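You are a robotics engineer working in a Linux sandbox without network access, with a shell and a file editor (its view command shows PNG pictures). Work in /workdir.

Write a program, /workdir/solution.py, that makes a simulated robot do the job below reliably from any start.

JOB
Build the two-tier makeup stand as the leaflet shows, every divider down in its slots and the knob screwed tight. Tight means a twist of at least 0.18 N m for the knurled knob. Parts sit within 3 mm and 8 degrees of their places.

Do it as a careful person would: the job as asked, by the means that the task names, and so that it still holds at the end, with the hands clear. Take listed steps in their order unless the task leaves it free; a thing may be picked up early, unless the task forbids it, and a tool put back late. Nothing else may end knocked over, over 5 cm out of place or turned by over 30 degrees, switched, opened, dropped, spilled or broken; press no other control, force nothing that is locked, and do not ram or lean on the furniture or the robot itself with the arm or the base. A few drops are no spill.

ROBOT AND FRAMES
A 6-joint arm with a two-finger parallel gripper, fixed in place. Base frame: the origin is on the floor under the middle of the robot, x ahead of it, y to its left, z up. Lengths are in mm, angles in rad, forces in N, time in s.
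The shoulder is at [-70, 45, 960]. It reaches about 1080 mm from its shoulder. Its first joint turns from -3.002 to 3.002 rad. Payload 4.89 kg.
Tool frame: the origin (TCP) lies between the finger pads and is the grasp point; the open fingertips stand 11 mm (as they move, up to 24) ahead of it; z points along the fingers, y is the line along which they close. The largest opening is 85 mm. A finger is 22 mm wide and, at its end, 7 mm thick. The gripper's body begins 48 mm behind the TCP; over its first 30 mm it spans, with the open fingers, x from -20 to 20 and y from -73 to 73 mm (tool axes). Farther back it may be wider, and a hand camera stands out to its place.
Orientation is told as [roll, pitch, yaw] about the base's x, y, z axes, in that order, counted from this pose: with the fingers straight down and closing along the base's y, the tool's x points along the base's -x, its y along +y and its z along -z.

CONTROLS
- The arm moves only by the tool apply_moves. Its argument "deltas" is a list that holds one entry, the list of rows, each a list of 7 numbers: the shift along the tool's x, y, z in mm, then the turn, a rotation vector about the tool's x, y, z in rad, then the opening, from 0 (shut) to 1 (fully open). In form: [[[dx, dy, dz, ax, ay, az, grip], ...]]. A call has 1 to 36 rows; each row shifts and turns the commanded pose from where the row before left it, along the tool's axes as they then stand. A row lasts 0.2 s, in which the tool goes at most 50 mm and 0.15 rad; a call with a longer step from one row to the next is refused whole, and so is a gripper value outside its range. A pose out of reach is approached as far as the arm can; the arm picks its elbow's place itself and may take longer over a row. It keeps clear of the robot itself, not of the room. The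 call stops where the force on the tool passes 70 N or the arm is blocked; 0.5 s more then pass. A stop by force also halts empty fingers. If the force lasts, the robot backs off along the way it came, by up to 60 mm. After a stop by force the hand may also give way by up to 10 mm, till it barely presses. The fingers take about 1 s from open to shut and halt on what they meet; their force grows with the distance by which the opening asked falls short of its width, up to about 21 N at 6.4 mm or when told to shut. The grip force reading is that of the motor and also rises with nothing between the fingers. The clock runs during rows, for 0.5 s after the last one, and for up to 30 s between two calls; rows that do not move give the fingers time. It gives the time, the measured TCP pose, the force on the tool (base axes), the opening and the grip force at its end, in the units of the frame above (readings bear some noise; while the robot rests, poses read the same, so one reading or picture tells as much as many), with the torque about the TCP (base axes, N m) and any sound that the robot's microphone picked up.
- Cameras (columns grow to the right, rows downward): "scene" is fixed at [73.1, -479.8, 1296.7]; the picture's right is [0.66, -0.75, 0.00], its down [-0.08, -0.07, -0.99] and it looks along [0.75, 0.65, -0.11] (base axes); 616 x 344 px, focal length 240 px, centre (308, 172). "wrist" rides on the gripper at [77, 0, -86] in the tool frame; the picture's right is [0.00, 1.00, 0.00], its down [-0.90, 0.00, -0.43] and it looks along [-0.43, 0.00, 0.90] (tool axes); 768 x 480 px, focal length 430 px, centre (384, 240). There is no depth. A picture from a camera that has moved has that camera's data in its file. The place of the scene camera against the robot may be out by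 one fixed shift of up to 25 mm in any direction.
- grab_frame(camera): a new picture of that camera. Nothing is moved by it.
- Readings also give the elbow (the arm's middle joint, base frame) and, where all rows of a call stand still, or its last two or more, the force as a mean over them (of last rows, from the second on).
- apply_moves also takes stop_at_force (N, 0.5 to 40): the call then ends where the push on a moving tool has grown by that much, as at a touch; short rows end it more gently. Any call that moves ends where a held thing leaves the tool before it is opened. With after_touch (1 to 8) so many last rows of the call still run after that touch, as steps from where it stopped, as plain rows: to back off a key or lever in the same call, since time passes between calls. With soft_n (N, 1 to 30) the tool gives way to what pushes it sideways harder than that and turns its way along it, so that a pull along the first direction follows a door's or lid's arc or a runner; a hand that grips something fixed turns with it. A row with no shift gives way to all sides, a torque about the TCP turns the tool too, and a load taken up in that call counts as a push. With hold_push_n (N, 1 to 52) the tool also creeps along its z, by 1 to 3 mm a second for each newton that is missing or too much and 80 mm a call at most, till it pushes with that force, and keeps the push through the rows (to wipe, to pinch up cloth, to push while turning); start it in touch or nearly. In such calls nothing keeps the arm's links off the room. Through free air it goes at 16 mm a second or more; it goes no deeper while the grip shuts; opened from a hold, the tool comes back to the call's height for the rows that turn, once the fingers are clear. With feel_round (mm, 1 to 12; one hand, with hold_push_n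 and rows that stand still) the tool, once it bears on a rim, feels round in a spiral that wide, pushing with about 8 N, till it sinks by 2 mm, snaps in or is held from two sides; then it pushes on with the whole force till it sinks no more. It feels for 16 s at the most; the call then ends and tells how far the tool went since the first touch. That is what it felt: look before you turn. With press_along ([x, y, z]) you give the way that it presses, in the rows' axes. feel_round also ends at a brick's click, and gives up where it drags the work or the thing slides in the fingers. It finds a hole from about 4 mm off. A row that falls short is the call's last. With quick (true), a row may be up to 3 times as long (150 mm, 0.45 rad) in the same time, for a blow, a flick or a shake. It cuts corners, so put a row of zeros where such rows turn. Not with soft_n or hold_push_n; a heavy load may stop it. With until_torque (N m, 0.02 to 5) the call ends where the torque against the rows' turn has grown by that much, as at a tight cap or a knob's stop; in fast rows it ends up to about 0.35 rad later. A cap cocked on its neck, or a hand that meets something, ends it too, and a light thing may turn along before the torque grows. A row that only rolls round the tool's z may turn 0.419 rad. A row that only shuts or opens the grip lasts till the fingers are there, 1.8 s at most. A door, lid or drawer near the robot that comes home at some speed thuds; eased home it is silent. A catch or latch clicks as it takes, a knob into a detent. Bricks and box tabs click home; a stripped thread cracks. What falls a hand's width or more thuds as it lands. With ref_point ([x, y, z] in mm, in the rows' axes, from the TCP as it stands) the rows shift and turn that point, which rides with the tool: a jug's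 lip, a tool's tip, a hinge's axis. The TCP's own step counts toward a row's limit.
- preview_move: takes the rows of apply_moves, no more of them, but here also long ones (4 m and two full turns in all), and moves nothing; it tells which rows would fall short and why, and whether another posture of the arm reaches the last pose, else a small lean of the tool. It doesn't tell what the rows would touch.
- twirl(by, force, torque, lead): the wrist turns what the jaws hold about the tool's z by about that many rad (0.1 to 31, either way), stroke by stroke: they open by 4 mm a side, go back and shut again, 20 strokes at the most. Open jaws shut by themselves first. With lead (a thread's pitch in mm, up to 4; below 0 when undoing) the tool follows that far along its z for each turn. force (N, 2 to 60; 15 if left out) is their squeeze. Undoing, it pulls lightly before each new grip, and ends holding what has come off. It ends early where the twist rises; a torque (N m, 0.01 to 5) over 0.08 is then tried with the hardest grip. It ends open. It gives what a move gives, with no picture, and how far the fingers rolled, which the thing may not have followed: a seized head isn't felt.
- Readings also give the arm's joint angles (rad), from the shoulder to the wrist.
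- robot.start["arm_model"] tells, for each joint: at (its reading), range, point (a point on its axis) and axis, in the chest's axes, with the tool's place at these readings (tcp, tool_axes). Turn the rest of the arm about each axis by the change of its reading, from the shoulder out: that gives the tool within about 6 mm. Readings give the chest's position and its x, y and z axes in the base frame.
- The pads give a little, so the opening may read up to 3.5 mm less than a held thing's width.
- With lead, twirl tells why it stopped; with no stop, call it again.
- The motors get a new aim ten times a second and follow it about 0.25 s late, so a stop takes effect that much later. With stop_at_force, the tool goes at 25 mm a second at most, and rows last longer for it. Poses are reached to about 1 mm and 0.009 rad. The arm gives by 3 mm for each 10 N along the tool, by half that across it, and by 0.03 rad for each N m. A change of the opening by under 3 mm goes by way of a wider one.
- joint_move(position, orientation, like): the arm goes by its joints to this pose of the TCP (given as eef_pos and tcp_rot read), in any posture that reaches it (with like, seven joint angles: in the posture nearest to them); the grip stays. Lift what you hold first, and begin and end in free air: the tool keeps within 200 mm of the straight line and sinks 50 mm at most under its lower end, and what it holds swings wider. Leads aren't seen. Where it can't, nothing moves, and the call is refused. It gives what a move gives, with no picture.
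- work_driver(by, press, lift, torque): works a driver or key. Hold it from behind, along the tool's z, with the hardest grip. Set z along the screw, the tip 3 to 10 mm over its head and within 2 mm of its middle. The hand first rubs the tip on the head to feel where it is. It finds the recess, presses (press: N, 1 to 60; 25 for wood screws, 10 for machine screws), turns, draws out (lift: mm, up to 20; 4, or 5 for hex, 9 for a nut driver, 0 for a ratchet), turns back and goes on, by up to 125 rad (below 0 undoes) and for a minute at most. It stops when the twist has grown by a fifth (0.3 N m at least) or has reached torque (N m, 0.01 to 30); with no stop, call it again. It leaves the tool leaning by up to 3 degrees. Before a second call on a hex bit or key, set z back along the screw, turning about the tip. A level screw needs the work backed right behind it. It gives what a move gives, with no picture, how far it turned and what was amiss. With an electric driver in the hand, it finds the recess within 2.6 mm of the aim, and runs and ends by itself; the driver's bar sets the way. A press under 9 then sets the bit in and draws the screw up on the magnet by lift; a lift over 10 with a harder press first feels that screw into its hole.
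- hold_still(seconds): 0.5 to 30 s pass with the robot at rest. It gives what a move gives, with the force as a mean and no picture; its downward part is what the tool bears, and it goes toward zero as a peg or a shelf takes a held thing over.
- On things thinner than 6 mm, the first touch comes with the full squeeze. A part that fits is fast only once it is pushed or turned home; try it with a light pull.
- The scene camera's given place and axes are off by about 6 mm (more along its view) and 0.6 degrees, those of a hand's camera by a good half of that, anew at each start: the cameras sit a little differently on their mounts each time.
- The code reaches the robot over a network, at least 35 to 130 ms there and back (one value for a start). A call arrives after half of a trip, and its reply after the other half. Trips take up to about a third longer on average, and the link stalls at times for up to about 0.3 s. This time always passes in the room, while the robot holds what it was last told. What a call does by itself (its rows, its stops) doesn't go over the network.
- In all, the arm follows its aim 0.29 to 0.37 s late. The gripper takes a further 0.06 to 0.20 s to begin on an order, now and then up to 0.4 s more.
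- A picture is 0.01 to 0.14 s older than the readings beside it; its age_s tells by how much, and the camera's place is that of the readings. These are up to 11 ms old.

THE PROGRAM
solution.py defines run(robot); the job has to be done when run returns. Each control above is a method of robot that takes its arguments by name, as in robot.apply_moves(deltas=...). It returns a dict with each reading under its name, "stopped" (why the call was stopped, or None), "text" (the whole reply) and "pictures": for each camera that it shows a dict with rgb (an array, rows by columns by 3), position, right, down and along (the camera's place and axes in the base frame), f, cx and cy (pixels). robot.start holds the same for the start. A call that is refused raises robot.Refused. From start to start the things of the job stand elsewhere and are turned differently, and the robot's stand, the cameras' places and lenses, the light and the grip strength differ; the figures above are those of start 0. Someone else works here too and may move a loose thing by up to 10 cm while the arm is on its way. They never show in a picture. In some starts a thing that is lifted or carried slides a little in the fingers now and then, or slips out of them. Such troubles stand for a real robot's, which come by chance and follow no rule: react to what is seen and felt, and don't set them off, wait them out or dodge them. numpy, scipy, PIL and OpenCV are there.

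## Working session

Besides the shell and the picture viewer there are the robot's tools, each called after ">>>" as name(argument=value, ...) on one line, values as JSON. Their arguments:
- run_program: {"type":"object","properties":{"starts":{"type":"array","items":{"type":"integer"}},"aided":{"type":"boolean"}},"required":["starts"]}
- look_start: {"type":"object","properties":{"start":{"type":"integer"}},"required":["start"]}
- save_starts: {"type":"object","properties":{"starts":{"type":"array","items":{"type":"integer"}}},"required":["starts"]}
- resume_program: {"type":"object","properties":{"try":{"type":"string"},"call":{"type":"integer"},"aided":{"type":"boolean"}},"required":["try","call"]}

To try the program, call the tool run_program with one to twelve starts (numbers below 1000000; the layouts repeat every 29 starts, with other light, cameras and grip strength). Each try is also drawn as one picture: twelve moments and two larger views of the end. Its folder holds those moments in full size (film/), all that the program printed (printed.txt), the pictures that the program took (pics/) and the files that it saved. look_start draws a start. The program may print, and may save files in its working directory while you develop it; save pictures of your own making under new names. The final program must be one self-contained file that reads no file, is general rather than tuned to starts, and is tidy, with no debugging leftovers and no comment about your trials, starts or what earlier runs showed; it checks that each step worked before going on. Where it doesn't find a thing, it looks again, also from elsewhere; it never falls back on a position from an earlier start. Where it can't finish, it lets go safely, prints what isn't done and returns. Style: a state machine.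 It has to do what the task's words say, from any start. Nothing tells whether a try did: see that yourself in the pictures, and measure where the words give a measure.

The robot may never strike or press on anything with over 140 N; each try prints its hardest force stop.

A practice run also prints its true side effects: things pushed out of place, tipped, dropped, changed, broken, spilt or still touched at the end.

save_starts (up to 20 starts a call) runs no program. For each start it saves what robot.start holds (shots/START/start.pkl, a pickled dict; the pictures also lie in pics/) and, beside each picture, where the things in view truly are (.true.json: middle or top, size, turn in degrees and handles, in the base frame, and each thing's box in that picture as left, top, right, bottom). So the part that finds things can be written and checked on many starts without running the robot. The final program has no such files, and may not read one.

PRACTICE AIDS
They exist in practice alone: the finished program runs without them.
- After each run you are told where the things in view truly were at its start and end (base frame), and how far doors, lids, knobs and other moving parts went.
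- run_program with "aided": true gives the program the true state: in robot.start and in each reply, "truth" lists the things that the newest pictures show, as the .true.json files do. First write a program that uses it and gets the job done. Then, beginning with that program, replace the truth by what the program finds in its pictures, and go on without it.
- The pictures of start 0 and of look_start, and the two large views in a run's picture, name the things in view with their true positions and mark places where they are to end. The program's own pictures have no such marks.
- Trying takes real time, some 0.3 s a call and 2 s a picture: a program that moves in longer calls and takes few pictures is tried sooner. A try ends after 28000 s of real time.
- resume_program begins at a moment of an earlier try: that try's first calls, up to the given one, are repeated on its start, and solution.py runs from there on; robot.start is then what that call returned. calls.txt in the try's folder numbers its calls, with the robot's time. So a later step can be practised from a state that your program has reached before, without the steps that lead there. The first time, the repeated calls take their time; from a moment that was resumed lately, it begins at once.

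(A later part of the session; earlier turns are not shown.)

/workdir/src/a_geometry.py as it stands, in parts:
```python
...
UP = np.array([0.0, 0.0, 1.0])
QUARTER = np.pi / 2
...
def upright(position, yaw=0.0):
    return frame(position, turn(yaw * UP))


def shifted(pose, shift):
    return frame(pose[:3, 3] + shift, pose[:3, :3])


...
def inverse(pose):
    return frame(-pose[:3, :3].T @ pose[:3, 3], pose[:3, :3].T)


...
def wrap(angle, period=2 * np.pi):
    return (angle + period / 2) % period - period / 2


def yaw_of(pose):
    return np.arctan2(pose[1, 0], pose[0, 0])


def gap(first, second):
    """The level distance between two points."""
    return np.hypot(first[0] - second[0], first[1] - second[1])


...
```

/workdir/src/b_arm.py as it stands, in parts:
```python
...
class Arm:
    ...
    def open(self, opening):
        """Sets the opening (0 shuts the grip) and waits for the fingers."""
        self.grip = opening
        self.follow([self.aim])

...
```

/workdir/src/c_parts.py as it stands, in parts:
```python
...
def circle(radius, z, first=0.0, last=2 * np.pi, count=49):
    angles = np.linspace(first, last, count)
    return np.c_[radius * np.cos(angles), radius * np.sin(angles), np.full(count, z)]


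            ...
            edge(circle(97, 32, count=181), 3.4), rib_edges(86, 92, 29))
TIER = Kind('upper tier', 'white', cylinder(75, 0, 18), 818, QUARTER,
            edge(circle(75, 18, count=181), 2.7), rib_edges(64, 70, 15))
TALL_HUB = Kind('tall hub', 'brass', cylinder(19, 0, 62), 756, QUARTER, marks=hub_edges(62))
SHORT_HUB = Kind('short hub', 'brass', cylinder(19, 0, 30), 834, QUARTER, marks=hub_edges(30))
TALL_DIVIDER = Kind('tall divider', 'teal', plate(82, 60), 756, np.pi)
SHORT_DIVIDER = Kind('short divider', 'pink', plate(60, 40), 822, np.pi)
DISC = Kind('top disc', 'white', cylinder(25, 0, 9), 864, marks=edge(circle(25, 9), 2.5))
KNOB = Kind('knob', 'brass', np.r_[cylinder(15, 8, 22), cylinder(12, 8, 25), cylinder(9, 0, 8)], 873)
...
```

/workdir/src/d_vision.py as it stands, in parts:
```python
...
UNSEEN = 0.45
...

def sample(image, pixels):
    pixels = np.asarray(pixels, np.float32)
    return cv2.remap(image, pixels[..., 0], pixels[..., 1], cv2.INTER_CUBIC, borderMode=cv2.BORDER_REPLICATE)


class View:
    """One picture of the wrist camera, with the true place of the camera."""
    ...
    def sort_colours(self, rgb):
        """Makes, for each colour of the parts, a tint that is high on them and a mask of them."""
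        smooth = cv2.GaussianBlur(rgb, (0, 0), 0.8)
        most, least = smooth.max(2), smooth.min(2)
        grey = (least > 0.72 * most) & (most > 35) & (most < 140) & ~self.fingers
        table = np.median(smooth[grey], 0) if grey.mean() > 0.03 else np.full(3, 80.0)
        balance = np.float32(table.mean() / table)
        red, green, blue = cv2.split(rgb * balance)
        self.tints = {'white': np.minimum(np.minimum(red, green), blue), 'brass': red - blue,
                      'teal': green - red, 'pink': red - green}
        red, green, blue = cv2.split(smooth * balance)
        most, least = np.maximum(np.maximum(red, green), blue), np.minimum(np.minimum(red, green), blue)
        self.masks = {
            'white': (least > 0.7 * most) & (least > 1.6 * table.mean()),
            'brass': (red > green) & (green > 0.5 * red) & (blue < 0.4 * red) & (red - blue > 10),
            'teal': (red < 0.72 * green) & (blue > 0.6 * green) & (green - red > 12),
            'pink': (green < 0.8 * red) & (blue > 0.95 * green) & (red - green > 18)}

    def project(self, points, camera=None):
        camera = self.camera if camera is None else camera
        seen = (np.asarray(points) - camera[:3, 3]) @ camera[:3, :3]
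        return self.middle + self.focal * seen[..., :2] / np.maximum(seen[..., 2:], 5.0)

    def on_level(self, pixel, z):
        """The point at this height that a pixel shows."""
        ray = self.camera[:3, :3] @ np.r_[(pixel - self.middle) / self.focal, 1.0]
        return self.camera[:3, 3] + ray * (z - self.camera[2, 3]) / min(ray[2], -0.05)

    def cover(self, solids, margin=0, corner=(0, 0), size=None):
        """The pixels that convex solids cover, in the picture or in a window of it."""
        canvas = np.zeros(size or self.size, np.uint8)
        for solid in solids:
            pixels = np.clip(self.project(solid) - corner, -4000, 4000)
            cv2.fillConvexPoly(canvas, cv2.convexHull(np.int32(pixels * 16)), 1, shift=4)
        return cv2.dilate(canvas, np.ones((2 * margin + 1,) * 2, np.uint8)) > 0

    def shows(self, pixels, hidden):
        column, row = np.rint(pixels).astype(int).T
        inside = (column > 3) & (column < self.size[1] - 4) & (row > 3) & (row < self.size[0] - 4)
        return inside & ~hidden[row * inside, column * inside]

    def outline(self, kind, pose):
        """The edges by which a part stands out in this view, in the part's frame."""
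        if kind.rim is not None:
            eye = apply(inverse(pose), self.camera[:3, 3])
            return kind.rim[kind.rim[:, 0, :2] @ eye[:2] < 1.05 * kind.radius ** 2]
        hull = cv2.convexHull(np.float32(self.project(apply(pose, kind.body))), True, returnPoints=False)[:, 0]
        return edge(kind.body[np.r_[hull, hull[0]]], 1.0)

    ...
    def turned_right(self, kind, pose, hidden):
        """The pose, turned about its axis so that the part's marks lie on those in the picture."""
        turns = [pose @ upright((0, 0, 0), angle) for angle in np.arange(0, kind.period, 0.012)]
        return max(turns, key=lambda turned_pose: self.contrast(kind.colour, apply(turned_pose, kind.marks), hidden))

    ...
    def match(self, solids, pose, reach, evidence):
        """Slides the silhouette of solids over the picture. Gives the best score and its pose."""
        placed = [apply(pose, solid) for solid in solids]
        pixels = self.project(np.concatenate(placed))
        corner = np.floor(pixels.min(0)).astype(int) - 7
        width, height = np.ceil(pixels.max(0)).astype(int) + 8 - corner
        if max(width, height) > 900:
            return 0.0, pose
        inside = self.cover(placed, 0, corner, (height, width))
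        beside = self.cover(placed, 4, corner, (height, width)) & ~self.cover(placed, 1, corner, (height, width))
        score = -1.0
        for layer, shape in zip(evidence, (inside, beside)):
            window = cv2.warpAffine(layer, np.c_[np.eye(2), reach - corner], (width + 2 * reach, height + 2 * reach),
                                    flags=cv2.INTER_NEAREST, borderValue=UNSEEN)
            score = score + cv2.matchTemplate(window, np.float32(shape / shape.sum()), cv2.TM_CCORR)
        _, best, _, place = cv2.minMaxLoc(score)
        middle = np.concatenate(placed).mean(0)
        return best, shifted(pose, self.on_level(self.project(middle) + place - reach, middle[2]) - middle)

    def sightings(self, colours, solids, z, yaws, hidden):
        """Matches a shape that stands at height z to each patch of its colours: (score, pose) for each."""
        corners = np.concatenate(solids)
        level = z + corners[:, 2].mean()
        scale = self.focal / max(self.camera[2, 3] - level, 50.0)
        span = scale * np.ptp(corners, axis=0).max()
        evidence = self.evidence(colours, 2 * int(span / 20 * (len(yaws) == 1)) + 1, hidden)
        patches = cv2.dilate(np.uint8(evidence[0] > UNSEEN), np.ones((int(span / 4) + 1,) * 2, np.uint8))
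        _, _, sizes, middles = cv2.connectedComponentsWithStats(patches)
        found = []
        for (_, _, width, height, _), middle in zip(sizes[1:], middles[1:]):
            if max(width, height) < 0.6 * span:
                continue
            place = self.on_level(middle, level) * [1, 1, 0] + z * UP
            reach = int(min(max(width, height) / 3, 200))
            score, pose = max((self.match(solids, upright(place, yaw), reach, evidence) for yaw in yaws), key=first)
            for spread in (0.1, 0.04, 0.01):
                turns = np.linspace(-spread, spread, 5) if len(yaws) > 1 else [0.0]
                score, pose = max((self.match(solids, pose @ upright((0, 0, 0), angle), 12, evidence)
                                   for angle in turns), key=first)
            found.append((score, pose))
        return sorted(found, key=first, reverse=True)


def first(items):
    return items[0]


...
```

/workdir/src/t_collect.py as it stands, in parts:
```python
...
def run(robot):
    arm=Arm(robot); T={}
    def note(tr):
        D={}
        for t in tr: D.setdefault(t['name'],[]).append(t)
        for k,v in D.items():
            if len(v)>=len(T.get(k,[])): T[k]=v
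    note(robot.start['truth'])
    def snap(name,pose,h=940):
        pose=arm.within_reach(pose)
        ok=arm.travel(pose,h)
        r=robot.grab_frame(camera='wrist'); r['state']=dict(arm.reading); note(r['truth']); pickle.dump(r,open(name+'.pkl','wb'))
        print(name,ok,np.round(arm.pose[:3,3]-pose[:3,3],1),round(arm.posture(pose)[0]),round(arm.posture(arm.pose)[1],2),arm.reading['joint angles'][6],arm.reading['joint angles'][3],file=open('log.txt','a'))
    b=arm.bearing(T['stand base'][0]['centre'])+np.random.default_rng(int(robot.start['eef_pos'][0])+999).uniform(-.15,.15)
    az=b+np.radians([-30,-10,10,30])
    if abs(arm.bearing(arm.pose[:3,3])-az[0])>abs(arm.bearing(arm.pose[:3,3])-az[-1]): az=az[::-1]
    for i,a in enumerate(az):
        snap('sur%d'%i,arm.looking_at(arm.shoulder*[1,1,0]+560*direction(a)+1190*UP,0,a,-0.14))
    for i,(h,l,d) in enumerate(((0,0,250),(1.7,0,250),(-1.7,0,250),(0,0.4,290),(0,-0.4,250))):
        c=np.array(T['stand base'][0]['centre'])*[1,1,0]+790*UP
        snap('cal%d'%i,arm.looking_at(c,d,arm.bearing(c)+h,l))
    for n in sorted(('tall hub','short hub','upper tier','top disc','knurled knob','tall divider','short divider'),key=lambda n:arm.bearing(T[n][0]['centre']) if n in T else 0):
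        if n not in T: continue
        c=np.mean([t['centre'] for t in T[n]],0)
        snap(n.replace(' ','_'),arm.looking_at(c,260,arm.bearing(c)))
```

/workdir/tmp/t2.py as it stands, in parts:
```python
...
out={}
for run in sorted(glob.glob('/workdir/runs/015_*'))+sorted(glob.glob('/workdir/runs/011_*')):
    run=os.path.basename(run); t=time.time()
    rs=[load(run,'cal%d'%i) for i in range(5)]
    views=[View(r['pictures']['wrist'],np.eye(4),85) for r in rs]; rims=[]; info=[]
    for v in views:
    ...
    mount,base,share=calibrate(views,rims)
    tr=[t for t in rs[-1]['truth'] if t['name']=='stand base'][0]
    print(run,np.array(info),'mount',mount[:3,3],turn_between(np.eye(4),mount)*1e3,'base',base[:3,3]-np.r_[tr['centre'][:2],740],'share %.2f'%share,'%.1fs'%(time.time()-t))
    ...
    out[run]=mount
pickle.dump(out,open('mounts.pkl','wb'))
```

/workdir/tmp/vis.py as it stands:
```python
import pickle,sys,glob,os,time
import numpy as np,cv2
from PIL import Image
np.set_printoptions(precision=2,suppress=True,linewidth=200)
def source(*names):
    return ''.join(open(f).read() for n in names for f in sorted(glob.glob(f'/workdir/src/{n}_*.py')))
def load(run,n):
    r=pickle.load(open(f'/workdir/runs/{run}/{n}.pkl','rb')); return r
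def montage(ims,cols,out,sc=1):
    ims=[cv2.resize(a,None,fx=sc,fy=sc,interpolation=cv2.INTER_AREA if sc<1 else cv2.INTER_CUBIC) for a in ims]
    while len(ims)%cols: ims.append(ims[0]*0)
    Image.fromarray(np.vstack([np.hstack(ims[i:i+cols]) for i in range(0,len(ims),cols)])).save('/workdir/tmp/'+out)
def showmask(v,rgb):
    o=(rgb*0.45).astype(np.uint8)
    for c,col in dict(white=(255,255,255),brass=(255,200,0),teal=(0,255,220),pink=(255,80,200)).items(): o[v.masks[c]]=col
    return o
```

View /workdir/tmp/a.png

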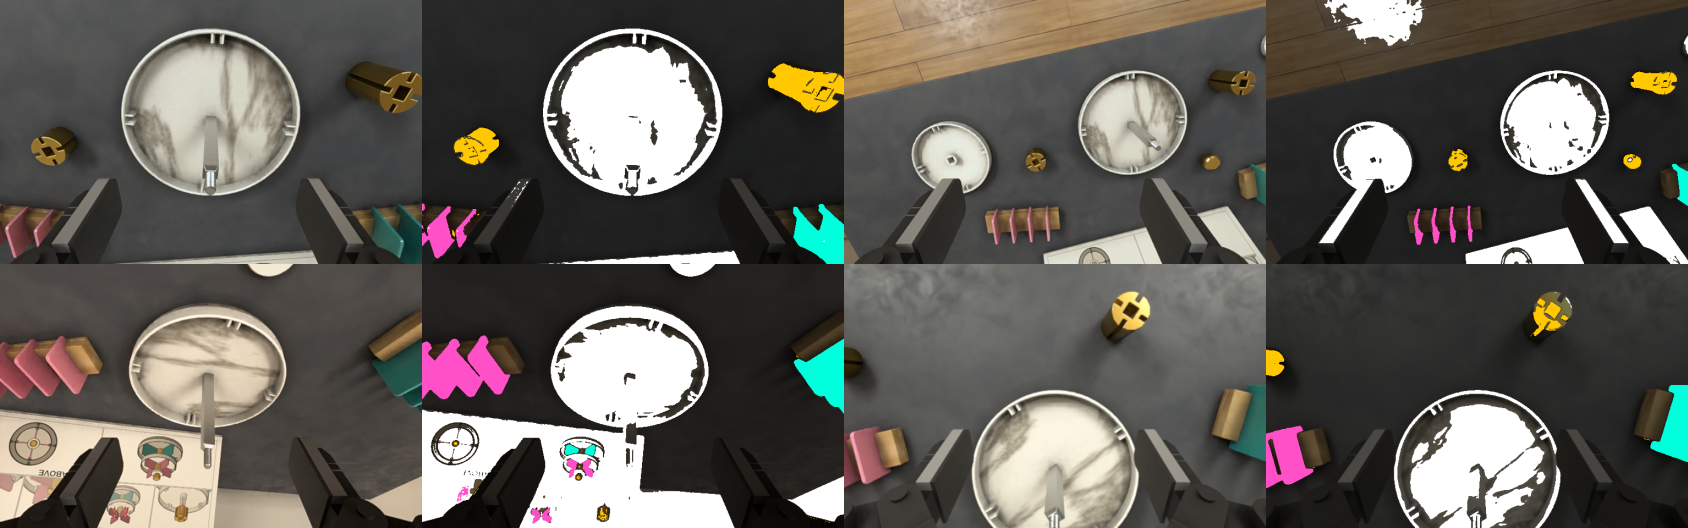

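```bash
cd /workdir && python3 - <<'EOF'
s=open('src/d_vision.py').read()
a=s.index("    def sightings("); b=s.index("def first(items)")
s=s[:a]+'''    def sightings(self, colours, solids, z, yaws, hidden):
        """Matches a shape that stands at height z to the patches of its colours: (score, pose) for each."""
        corners = np.concatenate(solids)
        level = z + corners[:, 2].mean()
        span = np.ptp(corners, axis=0).max() * self.focal / max(self.camera[2, 3] - level, 50.0)
        evidence = self.evidence(colours, 2 * int(span / 24 * (len(yaws) == 1)) + 1, hidden)
        mask = cv2.resize(np.float32(evidence[0] > UNSEEN), None, fx=0.25, fy=0.25, interpolation=cv2.INTER_AREA)
        near, far = (cv2.GaussianBlur(mask, (0, 0), span * share / 4, borderType=cv2.BORDER_CONSTANT)
                     for share in (0.25, 0.5))
        patchiness, found = near - far, []
        for _ in range(8):
            _, strength, _, spot = cv2.minMaxLoc(patchiness)
            if strength < 0.015:
                break
            cv2.circle(patchiness, spot, int(span / 6) + 1, 0.0, -1)
            place = self.on_level(4.0 * np.array(spot) + 1.5, level) * [1, 1, 0] + z * UP
            score, pose = max((self.match(solids, upright(place, yaw), int(span / 2), evidence) for yaw in yaws),
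                              key=first)
            for spread in (0.12, 0.04, 0.01) if score > 0.2 else ():
                turns = np.linspace(-spread, spread, 5) if len(yaws) > 1 else [0.0]
                score, pose = max((self.match(solids, pose @ upright((0, 0, 0), angle), 12, evidence)
                                   for angle in turns), key=first)
            found.append((score, pose))
        return sorted(found, key=first, reverse=True)


'''+s[b:]
s=s.replace("""            'brass': (red > green) & (green > 0.5 * red) & (blue < 0.4 * red) & (red - blue > 10),""","""            'brass': (red > green) & (green > 0.5 * red) & (blue < 0.4 * red) & (red - blue > 10) | gleam,""")
s=s.replace("""        self.masks = {
""","""        gleam = (red > 225) & (green > 0.82 * red) & (blue < 0.7 * red)
        self.masks = {
""")
open('src/d_vision.py','w').write(s)
EOF
cat > tmp/t3.py <<'EOF'
from vis import *
exec(source('a','b','c','d'))
M=pickle.load(open('mounts.pkl','rb'))
def row(k,n): return [k.body+[0,(i-(n-1)/2)*RACK_PITCH,0] for i in range(n)]
K={'stand base':(BASE,[BASE.body,POST],TABLE,[0.]),'upper tier':(TIER,[TIER.body],TABLE,[0.]),'top disc':(DISC,[DISC.body],TABLE,[0.]),'tall hub':(TALL_HUB,[TALL_HUB.body],TABLE,[0.]),'short hub':(SHORT_HUB,[SHORT_HUB.body],TABLE,[0.]),'knurled knob':(KNOB,[KNOB.body],TABLE,[0.]),
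'tall divider':(TALL_DIVIDER,row(TALL_DIVIDER,4),RACK_FLOOR,np.arange(0,np.pi,.15)),'short divider':(SHORT_DIVIDER,row(SHORT_DIVIDER,4),RACK_FLOOR,np.arange(0,np.pi,.15))}
for run in sorted(glob.glob('/workdir/runs/015_*')):
    run=os.path.basename(run); t=time.time()
    rs=[load(run,'sur%d'%i) for i in range(4)]
    T={}
    for r in rs:
        for x in r['truth']: T.setdefault(x['name'],set()).add(tuple(x['centre'][:2]))
    views=[View(r['pictures']['wrist'],M[run],85) for r in rs]
    line=run[-2:]
    for n,(k,sol,z,yaws) in K.items():
        c=np.mean(list(T[n]),0); good=[];bad=[(0,'')]
        for v in views:
            for sc,p in v.sightings([k.colour],sol,z,yaws,v.fingers):
                e=gap(p[:3,3],c)
                if e<25: good.append((sc,e))
                else:
                    o=min(T,key=lambda m:gap(p[:3,3],np.mean(list(T[m]),0))); bad.append((sc,o.replace(' ','')[:6] if gap(p[:3,3],np.mean(list(T[o]),0))<50 else '-'))
        line+=' | %s %.2f(%.0f) x%.2f%s'%(n.replace(' ','')[:6],*max(good or [(0,0)]),*max(bad))
    print(line,'%.0fs'%(time.time()-t))
EOF
cd tmp && python3 t2.py | grep start | cut -c1-80 && python3 t3.py
```

```text
015_start60 [0.97 0.98 0.96 1.   0.99 0.98 0.92 0.94 0.83 1.  ] mount [0.77 1.76
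015_start63 [0.92 0.98 0.9  1.   0.88 0.99 0.55 0.96 0.86 1.  ] mount [ 0.56 -1.
015_start67 [0.96 0.98 0.94 0.97 0.96 1.   0.7  0.95 0.57 1.  ] mount [ 0.31  4.
015_start70 [0.96 0.99 0.96 0.99 0.9  1.   0.66 0.95 0.92 1.  ] mount [ 0.23  2.
015_start72 [0.9  0.99 0.8  1.   0.94 0.98 0.57 0.94 0.75 1.  ] mount [-3.75  0.
015_start78 [0.95 0.99 0.94 0.99 0.94 0.99 0.81 0.97 0.52 0.92] mount [ 3.8   1.
015_start79 [0.42 0.46 0.42 0.47 0.46 0.44 0.58 0.96 0.59 0.4 ] mount [ 2.9  -9.
015_start80 [0.94 0.97 0.93 0.96 0.91 1.   0.62 0.96 0.87 1.  ] mount [0.54 1.75
015_start81 [1.   1.   0.83 0.99 0.97 0.99 0.89 0.96 0.89 1.  ] mount [2.58 0.4 
015_start82 [0.71 0.99 0.9  0.99 0.94 0.98 0.88 0.96 0.87 1.  ] mount [-1.27  1.
015_start83 [0.98 0.99 0.83 0.96 0.97 0.98 0.69 0.95 0.63 0.98] mount [2.35 0.57
015_start85 [0.95 0.96 0.88 0.94 0.98 0.99 0.76 0.96 0.8  1.  ] mount [0.2  3.79
011_start10 [0.96 1.   0.97 1.   0.97 0.99 0.84 1.   0.92 0.95] mount [-0.46 -2.
011_start13 [0.99 1.   0.99 0.99 0.96 1.   0.94 1.   0.65 0.96] mount [-1.09  2.
011_start26 [0.79 0.99 0.81 0.99 0.84 0.98 0.6  0.18 0.8  0.96] mount [0.12 1.42
60 | standb 1.00(1) x0.55- | uppert 0.99(1) x0.65- | topdis 0.90(1) x0.44- | tallhu 0.83(1) x0.63shorth | shorth 0.77(2) x0.74divide | knurle 0.79(2) x0.70tallhu | talldi 0.76(2) x0.64talldi | shortd 0.80(2) x0.00 4s
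63 | standb 0.98(1) x0.53uppert | uppert 0.98(1) x0.63- | topdis 0.92(1) x0.66- | tallhu 0.74(7) x0.58shorth | shorth 0.80(2) x0.69tallhu | knurle 0.77(3) x0.70tallhu | talldi 0.77(1) x0.49talldi | shortd 0.51(2) x0.42shortd 4s
67 | standb 0.97(1) x0.54uppert | uppert 0.93(2) x0.60- | topdis 0.95(1) x0.40- | tallhu 0.70(3) x0.48shorth | shorth 0.70(2) x0.73tallhu | knurle 0.55(2) x0.78shorth | talldi 0.79(2) x0.00 | shortd 0.80(2) x0.37shortd 3s
70 | standb 0.97(1) x0.57- | uppert 0.98(1) x0.48- | topdis 0.94(1) x0.40- | tallhu 0.70(1) x0.58shorth | shorth 0.67(3) x0.79tallhu | knurle 0.00(0) x0.66tallhu | talldi 0.68(2) x0.47talldi | shortd 0.72(0) x0.63shortd 4s
72 | standb 0.77(4) x0.62- | uppert 0.99(2) x0.50- | topdis 0.95(1) x0.66- | tallhu 0.81(3) x0.54shorth | shorth 0.81(2) x0.68tallhu | knurle 0.76(2) x0.75shorth | talldi 0.87(2) x0.11talldi | shortd 0.79(2) x0.63divide 3s
78 | standb 0.74(0) x0.55uppert | uppert 0.97(3) x0.65- | topdis 0.64(1) x0.47- | tallhu 0.62(2) x0.55shorth | shorth 0.79(1) x0.60tallhu | knurle 0.75(2) x0.72tallhu | talldi 0.61(1) x0.29divide | shortd 0.77(2) x0.23- 3s
79 | standb 0.69(4) x0.58uppert | uppert 0.82(6) x0.60- | topdis 0.99(2) x0.53- | tallhu 0.79(8) x0.54shorth | shorth 0.77(11) x0.80tallhu | knurle 0.73(6) x0.70tallhu | talldi 0.00(0) x0.46talldi | shortd 0.59(13) x0.60shortd 3s
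80 | standb 0.99(0) x0.53uppert | uppert 0.99(0) x0.42- | topdis 0.92(0) x0.50- | tallhu 0.71(2) x0.60shorth | shorth 0.74(2) x0.87tallhu | knurle 0.67(3) x0.55shorth | talldi 0.90(0) x0.70talldi | shortd 0.78(1) x0.00 3s
81 | standb 0.90(2) x0.54uppert | uppert 0.99(1) x0.61- | topdis 0.92(1) x0.42- | tallhu 0.73(3) x0.53shorth | shorth 0.69(3) x0.69tallhu | knurle 0.69(3) x0.76shorth | talldi 0.59(2) x0.00 | shortd 0.63(3) x0.44shortd 2s
82 | standb 0.99(1) x0.54uppert | uppert 0.99(1) x0.62- | topdis 0.89(1) x0.48- | tallhu 0.65(4) x0.59shorth | shorth 0.76(2) x0.60tallhu | knurle 0.75(4) x0.66tallhu | talldi 0.95(1) x0.57talldi | shortd 0.80(1) x0.54shortd 3s
83 | standb 0.91(0) x0.54uppert | uppert 0.99(1) x0.56- | topdis 0.95(1) x0.50- | tallhu 0.79(3) x0.61shorth | shorth 0.82(2) x0.74tallhu | knurle 0.76(3) x0.70tallhu | talldi 0.76(1) x0.05talldi | shortd 0.81(1) x0.45shortd 3s
85 | standb 0.96(1) x0.53uppert | uppert 0.99(1) x0.55- | topdis 0.89(1) x0.53- | tallhu 0.70(3) x0.52shorth | shorth 0.77(4) x0.63tallhu | knurle 0.78(1) x0.70shorth | talldi 0.76(1) x0.18- | shortd 0.69(1) x0.00 4s
```

```bash
cd /workdir && python3 - <<'EOF'
s=open('src/d_vision.py').read()
s=s.replace("""        corner = np.floor(pixels.min(0)).astype(int) - 7
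        width, height = np.ceil(pixels.max(0)).astype(int) + 8 - corner
""","""        slack = 1 + int(np.ptp(pixels, axis=0).min() / 60) * (len(solids[0]) > 60)
        corner = np.floor(pixels.min(0)).astype(int) - slack - 5
        width, height = np.ceil(pixels.max(0)).astype(int) + slack + 6 - corner
""")
s=s.replace("""        inside = self.cover(placed, 0, corner, (height, width))
        beside = self.cover(placed, 4, corner, (height, width)) & ~self.cover(placed, 1, corner, (height, width))
""","""        inside = self.cover(placed, 0, corner, (height, width))
        beside = grown(inside, slack + 3) & ~grown(inside, slack)
""")
s=s.replace("""        return cv2.dilate(canvas, np.ones((2 * margin + 1,) * 2, np.uint8)) > 0
""","""        return grown(canvas, margin)
""")
s=s.replace('''def sample(image''','''def grown(mask, margin):
    return cv2.dilate(np.uint8(mask), cv2.getStructuringElement(cv2.MORPH_ELLIPSE, (2 * margin + 1,) * 2)) > 0


def sample(image''')
s=s.replace("""        gleam = (red > 225) & (green > 0.82 * red) & (blue < 0.7 * red)
""","""        golden = (red > green) & (green > 0.5 * red) & (blue < 0.4 * red) & (red - blue > 10)
        gleaming = (red > 225) & (green > 0.82 * red) & (blue < 0.7 * red)
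""")
s=s.replace("""(red > green) & (green > 0.5 * red) & (blue < 0.4 * red) & (red - blue > 10) | gleam,""","""grown(golden | gleaming, 2) & (blue < 0.72 * red),""")
open('src/d_vision.py','w').write(s)
EOF
cd tmp && python3 t2.py | grep start | cut -c1-80 | grep -E "79|26" && python3 t3.py
```

```text
015_start79 [0.97 0.99 0.97 0.98 0.9  0.98 0.91 0.96 0.88 1.  ] mount [ 2.19 -0.
015_start85 [0.98 0.96 0.91 0.95 1.   0.99 0.77 0.96 0.93 1.  ] mount [0.2  3.79
011_start26 [0.96 0.99 0.99 1.   1.   0.98 0.85 1.   0.8  0.96] mount [0.11 1.41
60 | standb 1.00(1) x0.55- | uppert 0.99(1) x0.68- | topdis 0.90(1) x0.42- | tallhu 0.95(1) x0.82shorth | shorth 0.95(1) x0.73divide | knurle 0.99(1) x0.63tallhu | talldi 0.76(2) x0.64talldi | shortd 0.80(2) x0.00 2s
63 | standb 0.98(1) x0.54uppert | uppert 0.98(1) x0.65- | topdis 0.92(1) x0.62- | tallhu 0.85(1) x0.72shorth | shorth 0.94(2) x0.72tallhu | knurle 0.97(1) x0.52tallhu | talldi 0.77(1) x0.65talldi | shortd 0.51(2) x0.42shortd 2s
67 | standb 0.97(1) x0.54uppert | uppert 0.92(1) x0.62- | topdis 0.95(1) x0.40- | tallhu 0.84(2) x0.62shorth | shorth 0.93(2) x0.81tallhu | knurle 0.93(1) x0.62tallhu | talldi 0.78(1) x0.00 | shortd 0.79(2) x0.36shortd 3s
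70 | standb 0.96(1) x0.60- | uppert 0.98(1) x0.49- | topdis 0.94(1) x0.39- | tallhu 0.87(2) x0.77shorth | shorth 0.93(1) x0.74tallhu | knurle 0.00(0) x0.63tallhu | talldi 0.68(1) x0.45talldi | shortd 0.72(0) x0.62shortd 3s
72 | standb 0.78(2) x0.63- | uppert 0.99(2) x0.52- | topdis 0.95(1) x0.66- | tallhu 0.94(1) x0.67shorth | shorth 0.95(3) x0.71tallhu | knurle 0.97(1) x0.51tallhu | talldi 0.88(2) x0.11talldi | shortd 0.79(2) x0.63divide 2s
78 | standb 0.75(0) x0.54uppert | uppert 0.95(5) x0.67- | topdis 0.66(1) x0.44- | tallhu 0.75(1) x0.68shorth | shorth 0.97(1) x0.70tallhu | knurle 0.98(1) x0.59tallhu | talldi 0.61(3) x0.57divide | shortd 0.76(2) x0.50shortd 3s
79 | standb 0.99(2) x0.55uppert | uppert 0.99(1) x0.63- | topdis 0.96(1) x0.41- | tallhu 0.90(5) x0.65shorth | shorth 0.92(4) x0.81tallhu | knurle 0.96(4) x0.63tallhu | talldi 0.61(5) x0.54talldi | shortd 0.69(3) x0.61shortd 3s
80 | standb 0.99(0) x0.53uppert | uppert 0.99(0) x0.43- | topdis 0.92(0) x0.50- | tallhu 0.86(0) x0.77shorth | shorth 0.94(1) x0.76tallhu | knurle 0.95(1) x0.61tallhu | talldi 0.89(0) x0.69talldi | shortd 0.78(1) x0.00 3s
81 | standb 0.90(2) x0.54uppert | uppert 0.99(1) x0.61- | topdis 0.92(1) x0.41- | tallhu 0.93(1) x0.67shorth | shorth 0.88(2) x0.67tallhu | knurle 0.94(2) x0.57tallhu | talldi 0.59(2) x0.00 | shortd 0.63(3) x0.43shortd 3s
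82 | standb 0.99(1) x0.53uppert | uppert 0.99(1) x0.63- | topdis 0.89(1) x0.48- | tallhu 0.79(2) x0.77shorth | shorth 0.93(1) x0.64tallhu | knurle 0.96(2) x0.65tallhu | talldi 0.94(1) x0.57talldi | shortd 0.80(1) x0.54shortd 3s
83 | standb 0.90(1) x0.54uppert | uppert 0.99(1) x0.59- | topdis 0.95(1) x0.50- | tallhu 0.93(0) x0.76shorth | shorth 0.95(2) x0.77tallhu | knurle 0.96(1) x0.55tallhu | talldi 0.76(1) x0.05talldi | shortd 0.81(1) x0.00 3s
85 | standb 0.96(1) x0.53uppert | uppert 0.99(1) x0.57- | topdis 0.89(1) x0.51- | tallhu 0.82(2) x0.66shorth | shorth 0.94(1) x0.68tallhu | knurle 0.99(0) x0.67tallhu | talldi 0.76(2) x0.18- | shortd 0.69(1) x0.52shortd 3s
```

```bash
cd /workdir/tmp && cat >> vis.py <<'EOF'
def overlay(v,rgb,kind,pose,hidden,sc=3,pad=25,size=None,text=''):
    pieces=v.outline(kind,pose)
    if kind.marks is not None: pieces=np.r_[pieces,kind.marks]
    P=np.asarray(pieces)@pose[:3,:3].T+pose[:3,3]
    uv=v.project(P.mean(1)); c=(uv.min(0)+uv.max(0))/2; h=size or (np.ptp(uv,axis=0).max()/2+pad); N=400; s=N/2/h
    M=np.array([[s,0,N/2-s*c[0]],[0,s,N/2-s*c[1]]])
    o=cv2.warpAffine(rgb,M,(N,N),flags=cv2.INTER_CUBIC)
    vis=v.shows(uv,hidden)
    for p,k in zip(uv@M[:,:2].T+M[:,2],vis): cv2.circle(o,(int(p[0]*16),int(p[1]*16)),12,(255,0,0) if k else (0,0,255),-1,cv2.LINE_AA,4)
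    cv2.putText(o,text,(3,16),0,0.5,(255,255,0),1,cv2.LINE_AA)
    return o
EOF
cat > t4.py <<'EOF'
from vis import *
exec(source('a','b','c','d'))
M=pickle.load(open('mounts.pkl','rb'))
K={'th':(TALL_HUB,'tall hub'),'ut':(TIER,'upper tier'),'sh':(SHORT_HUB,'short hub'),'di':(DISC,'top disc'),'kn':(KNOB,'knurled knob')}
for i in range(4): K['td%d'%i]=(TALL_DIVIDER,'tall divider');K['sd%d'%i]=(SHORT_DIVIDER,'short divider')
ims=[]
for run in ['011_start13','011_start10']:
  for n,(k,tn) in K.items():
    res=[]
    for st in ('hov','open','shut'):
        if not os.path.exists(f'/workdir/runs/{run}/{n}_{st}.pkl'): continue
        r=load(run,f'{n}_{st}'); p=r['pictures']['wrist']; v=View(p,M[run],r['state']['opening'])
        t=min([t for t in r['truth'] if t['name']==tn],key=lambda t:gap(t['centre'],v.tool[:3,3]))
        p0=upright([*t['centre'][:2],RACK_FLOOR if k in DIVIDERS else TABLE],np.radians(t['yaw']))
        s0=shifted(p0,[1,-1,0])
        if k.period==QUARTER: s0,_=v.fit(k,s0,[3,3,0,0,0,0],v.fingers,marks=False); s0=v.turned_right(k,s0,v.fingers)
        q,sh=v.fit(k,s0,[3,3,0,0,0,.05 if k.period else 0],v.fingers)
        d=inverse(p0)@q; res.append('%s %5.2f %5.2f %5.1f (%.2f)'%(st,*d[:2,3],np.degrees(wrap(yaw_of(d),k.period or 7)),sh))
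        if run=='011_start13' and n in('th','ut','sh','di','kn','td0','sd1','sd2') and st!='open': ims.append(overlay(v,p['rgb'],k,q,v.fingers,text=n+st))
    if res: print(run[-2:],n,' | '.join(res))
montage(ims,4,'a.png')
r=[load('015_start70','sur%d'%i)['pictures']['wrist']['rgb'] for i in range(4)]; montage(r,2,'b.png',.5)
EOF
python3 t4.py
```

```text
13 th hov -1.66 -4.18   1.7 (0.13) | open -0.05 -1.41   2.1 (0.00) | shut -0.05 -1.41  -0.6 (0.00)
13 ut hov  0.25 -0.13   0.1 (1.00) | open  0.57 -0.18  -0.1 (1.00) | shut  1.19  0.50  -0.0 (1.00)
13 sh hov  1.10  0.36  -0.9 (0.00) | open  1.41 -0.15   0.7 (0.00) | shut  1.41 -0.15   2.1 (0.00)
13 di hov  1.55 -0.47   0.0 (0.32) | open  1.09 -0.63   0.0 (0.33) | shut  1.15  0.54   0.0 (0.27)
13 kn hov  0.85 -1.13   0.0 (0.00) | open  0.85 -1.13   0.0 (0.00) | shut  0.87 -1.11   0.0 (0.00)
13 td0 hov -1.74 -4.01  -0.2 (0.47) | open -0.62 -1.27   0.0 (0.00) | shut -0.62 -1.27   0.0 (0.00)
13 sd0 hov -0.04 -3.67   0.5 (0.47) | open  0.05 -1.41   0.0 (0.00) | shut  0.07 -1.41   0.0 (0.00)
13 td1 hov -0.62 -1.27   0.0 (0.00) | open -0.62 -1.27   0.0 (0.00) | shut -0.62 -1.27   0.0 (0.00)
13 sd1 hov  0.56 -4.48   0.7 (0.46) | open  0.05 -1.41   0.0 (0.00) | shut  0.05 -1.41   0.0 (0.00)
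13 td2 hov  0.29 -4.78   0.1 (0.40) | open -0.62 -1.27   0.0 (0.00) | shut -0.62 -1.27   0.0 (0.00)
13 sd2 hov  0.05 -1.41   0.0 (0.00) | open  0.05 -1.41   0.0 (0.00) | shut  0.05 -1.41   0.0 (0.00)
13 td3 hov -0.32 -3.88   0.0 (0.48) | open -0.62 -1.27   0.0 (0.00) | shut -0.62 -1.27   0.0 (0.00)
13 sd3 hov  0.05 -1.41   0.0 (0.00) | open  0.05 -1.41   0.0 (0.00) | shut  0.05 -1.41   0.0 (0.00)
10 th hov -2.55 -3.32  15.9 (0.18) | open -1.07 -0.93   0.7 (0.00) | shut -1.07 -0.93  10.3 (0.00)
10 ut hov  0.72  0.31   0.2 (1.00) | open  1.10  0.70   0.5 (1.00) | shut  1.22  1.35   0.4 (0.99)
10 sh hov  2.67 -2.92 -18.9 (0.08) | open  0.87 -1.11   0.7 (0.00) | shut  0.87 -1.11   0.7 (0.00)
10 td0 hov  0.12 -4.81  -0.6 (0.33) | open  0.12 -1.41   0.0 (0.00) | shut  0.19 -3.56   0.9 (0.35)
10 sd0 hov  1.05 -4.74   0.4 (0.45) | open -0.22 -1.40   0.0 (0.00) | shut -0.18 -3.47   0.4 (0.44)
10 td1 hov  0.18 -3.98  -0.4 (0.49) | open  0.12 -1.41   0.0 (0.00) | shut  0.39 -3.30   0.4 (0.50)
10 sd1 hov -0.22 -1.40   0.0 (0.00) | open -0.22 -1.40   0.0 (0.00) | shut -0.22 -1.40   0.0 (0.00)
10 td2 hov  1.09 -4.00  -0.3 (0.48) | open  0.22 -3.36  -0.0 (0.49) | shut  0.11 -2.74  -0.5 (0.08)
10 sd2 hov  0.08 -4.20   0.1 (0.48) | open -0.22 -1.40   0.0 (0.00) | shut  0.01 -3.23   0.2 (0.35)
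10 td3 hov  0.51 -4.17  -0.1 (0.49) | open  0.12 -1.41   0.0 (0.00) | shut  0.12 -1.41   0.0 (0.00)
```

View /workdir/tmp/a.png

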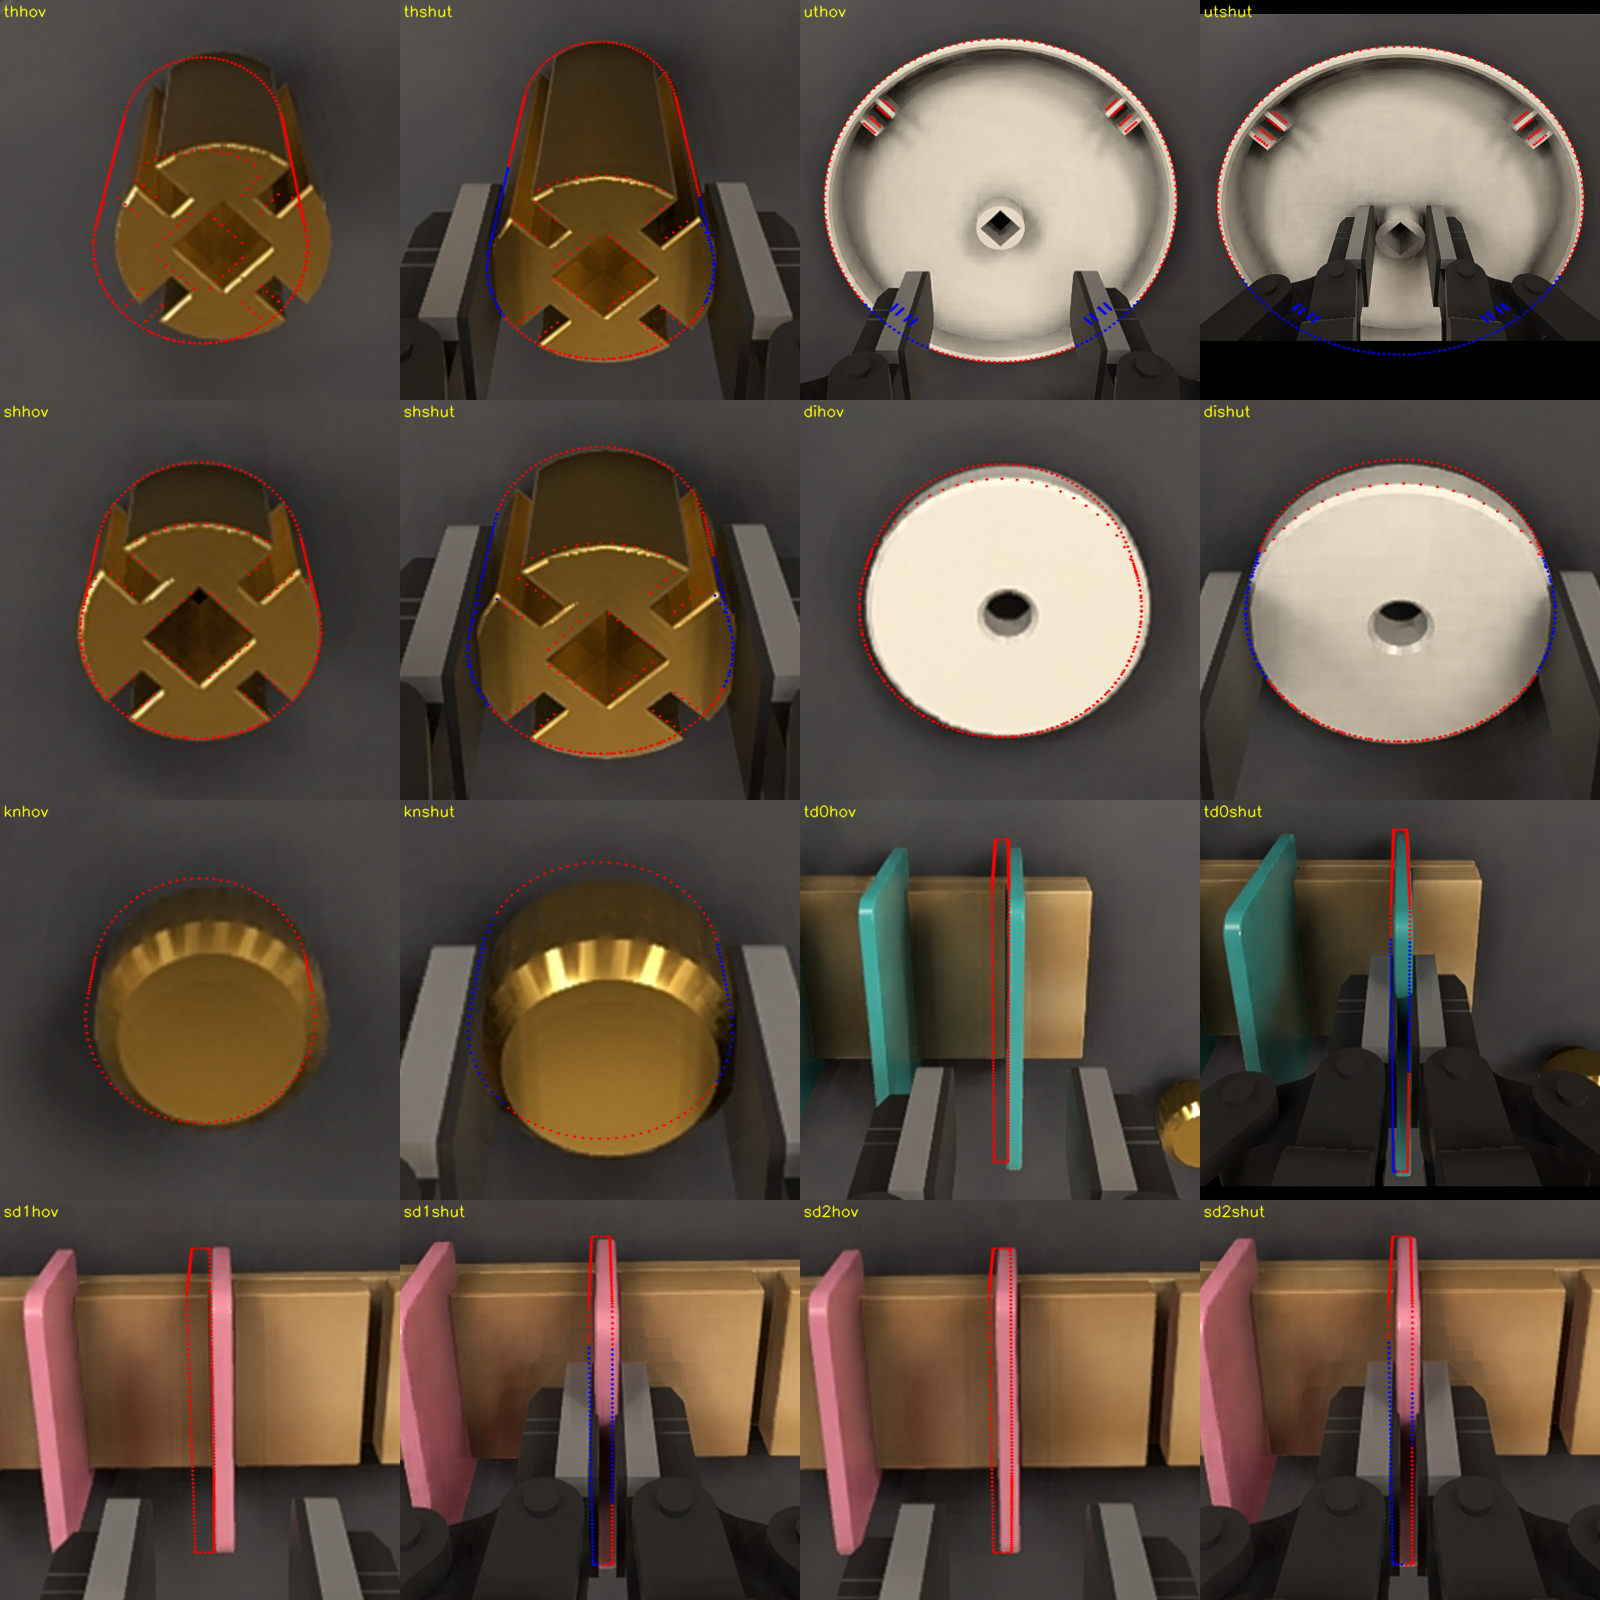

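View /workdir/tmp/b.png

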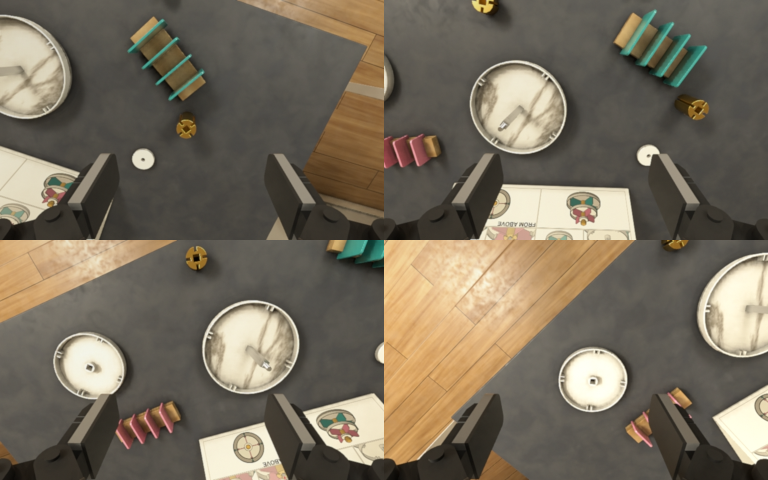

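```bash
cd /workdir/tmp && sed -i 's/kind.body))), True, returnPoints=False)/kind.body))), clockwise=True, returnPoints=False)/' ../src/d_vision.py && python3 t4.py && python3 - <<'EOF'
from vis import *
import glob
print([t for t in load('015_start70','knurled_knob')['truth'] if 'knob' in t['name']])
exec(source('a','b','c','d'))
# all layouts: polar places relative to the shoulder
import json
L={}
for d in glob.glob('/workdir/shots/*'):
    n=int(os.path.basename(d)); s=pickle.load(open(d+'/start.pkl','rb'))
    T=[]
    for f in glob.glob(d+'/pics/*.true.json')+glob.glob(d+'/*.true.json'):
        j=json.load(open(f)); T+= j if isinstance(j,list) else j.get('things',[])
    if n==0: print(type(j), str(j)[:600])
    L[n]=T
print(sorted(L))
EOF
```

```text
13 th hov  0.35 -0.62   0.3 (0.53) | open  0.77 -0.97   0.1 (0.81) | shut  0.68 -1.11  -0.0 (0.83)
13 ut hov  0.25 -0.13   0.1 (1.00) | open  0.57 -0.18  -0.1 (1.00) | shut  1.19  0.50  -0.0 (1.00)
13 sh hov  1.30  0.27  -0.2 (0.69) | open  1.66  0.58  -0.4 (0.84) | shut  1.10  0.83  -0.4 (0.77)
13 di hov  0.54  0.35   0.0 (0.98) | open  0.95  0.51   0.0 (0.81) | shut  1.30  0.85   0.0 (0.76)
13 kn hov  0.76  0.77   0.0 (0.74) | open  1.13  1.27   0.0 (0.80) | shut  1.74  1.32   0.0 (0.84)
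13 td0 hov  0.91 -0.03  -0.0 (1.00) | open  1.16 -0.61  -0.2 (1.00) | shut  1.14 -0.52   0.1 (1.00)
13 sd0 hov  0.37  0.45   0.6 (1.00) | open  1.20  0.27   0.5 (1.00) | shut  1.23 -0.40   0.1 (0.87)
13 td1 hov  0.75 -0.51  -0.2 (1.00) | open  1.27 -0.73  -0.2 (1.00) | shut  1.62 -0.88   0.2 (0.97)
13 sd1 hov  0.31  0.08   0.5 (1.00) | open  0.83  0.14   0.5 (1.00) | shut  0.79 -0.51  -0.4 (1.00)
13 td2 hov -0.06 -0.11  -0.1 (1.00) | open  0.42 -0.48  -0.1 (1.00) | shut  1.27 -0.54   0.0 (0.97)
13 sd2 hov  0.02  0.02   0.5 (1.00) | open  0.36 -0.08   0.5 (1.00) | shut  0.40 -0.32  -0.3 (1.00)
13 td3 hov -0.18  0.18   0.2 (0.99) | open  0.74  0.25   0.0 (1.00) | shut  0.81  0.11   0.2 (1.00)
13 sd3 hov  0.81 -0.00   0.1 (1.00) | open  1.29 -0.00   0.1 (1.00) | shut  0.63 -0.24  -0.5 (1.00)
10 th hov  1.66 -0.68   0.1 (0.48) | open  1.93 -1.04   0.2 (0.78) | shut  0.62 -2.63   4.0 (0.43)
10 ut hov  0.72  0.31   0.2 (1.00) | open  1.10  0.70   0.5 (1.00) | shut  1.22  1.35   0.4 (0.99)
10 sh hov  1.02  1.78  -0.1 (0.68) | open  0.98  2.10   0.0 (0.85) | shut  0.99  2.14  -0.2 (0.74)
10 td0 hov  0.60 -0.17  -0.3 (1.00) | open  1.35 -0.08  -0.2 (1.00) | shut  1.27  0.51  -0.1 (1.00)
10 sd0 hov  0.21  0.16   0.3 (1.00) | open  0.84  0.35   0.3 (1.00) | shut  0.89  0.15  -0.9 (1.00)
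10 td1 hov  0.97  0.16  -0.2 (1.00) | open  1.43  0.24  -0.1 (1.00) | shut  0.12 -1.41   0.0 (0.00)
10 sd1 hov  0.87 -0.08   0.3 (1.00) | open  0.76  0.19   0.4 (1.00) | shut  0.94 -0.07  -0.5 (1.00)
10 td2 hov  1.17  0.44  -0.2 (1.00) | open  1.87  0.77  -0.1 (0.99) | shut  1.88  0.20  -0.0 (0.99)
10 sd2 hov  0.76  0.23   0.2 (1.00) | open  1.24  0.20   0.3 (1.00) | shut -0.22 -1.40   0.0 (0.00)
10 td3 hov  1.10  0.02  -0.2 (0.99) | open  1.61 -0.02  -0.2 (0.98) | shut  1.43  0.69   0.6 (0.99)
[{'name': 'knurled knob', 'centre': [501.0, 85.0, 752.0], 'size': [30.0, 30.0, 25.0], 'yaw': -74.0, 'tilt': 0, 'foot_top_z': [740.0, 765.0]}]
<class 'dict'> {'time_s': 0.0, 'things': [{'name': 'stand base', 'centre': [505.0, 565.0, 811.0], 'size': [196.0, 196.0, 142.0], 'yaw': -43.0, 'tilt': 0, 'foot_top_z': [740.0, 882.0], 'box': [172, 240, 221, 282]}, {'name': 'tall hub', 'centre': [667.0, 600.0, 771.0], 'size': [38.0, 38.0, 62.0], 'yaw': -124.0, 'tilt': 0, 'foot_top_z': [740.0, 802.0], 'box': [222, 243, 230, 257]}, {'name': 'short hub', 'centre': [589.0, 362.0, 755.0], 'size': [38.0, 38.0, 30.0], 'yaw': 60.0, 'tilt': 0, 'foot_top_z': [740.0, 770.0], 'box': [234, 270, 244, 282]}, {'name': 'upper tier', 'centre': [705.0, 288.0, 749.0], 'size': [1
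[0, 1, 2, 3, 4, 5, 6, 7, 8, 9, 10, 11, 12, 13, 14, 15, 16, 17, 18, 19, 20, 21, 22, 23, 24, 25, 26, 27, 28, 29, 30, 31, 32, 33, 34, 35, 36, 37, 38, 39]
```

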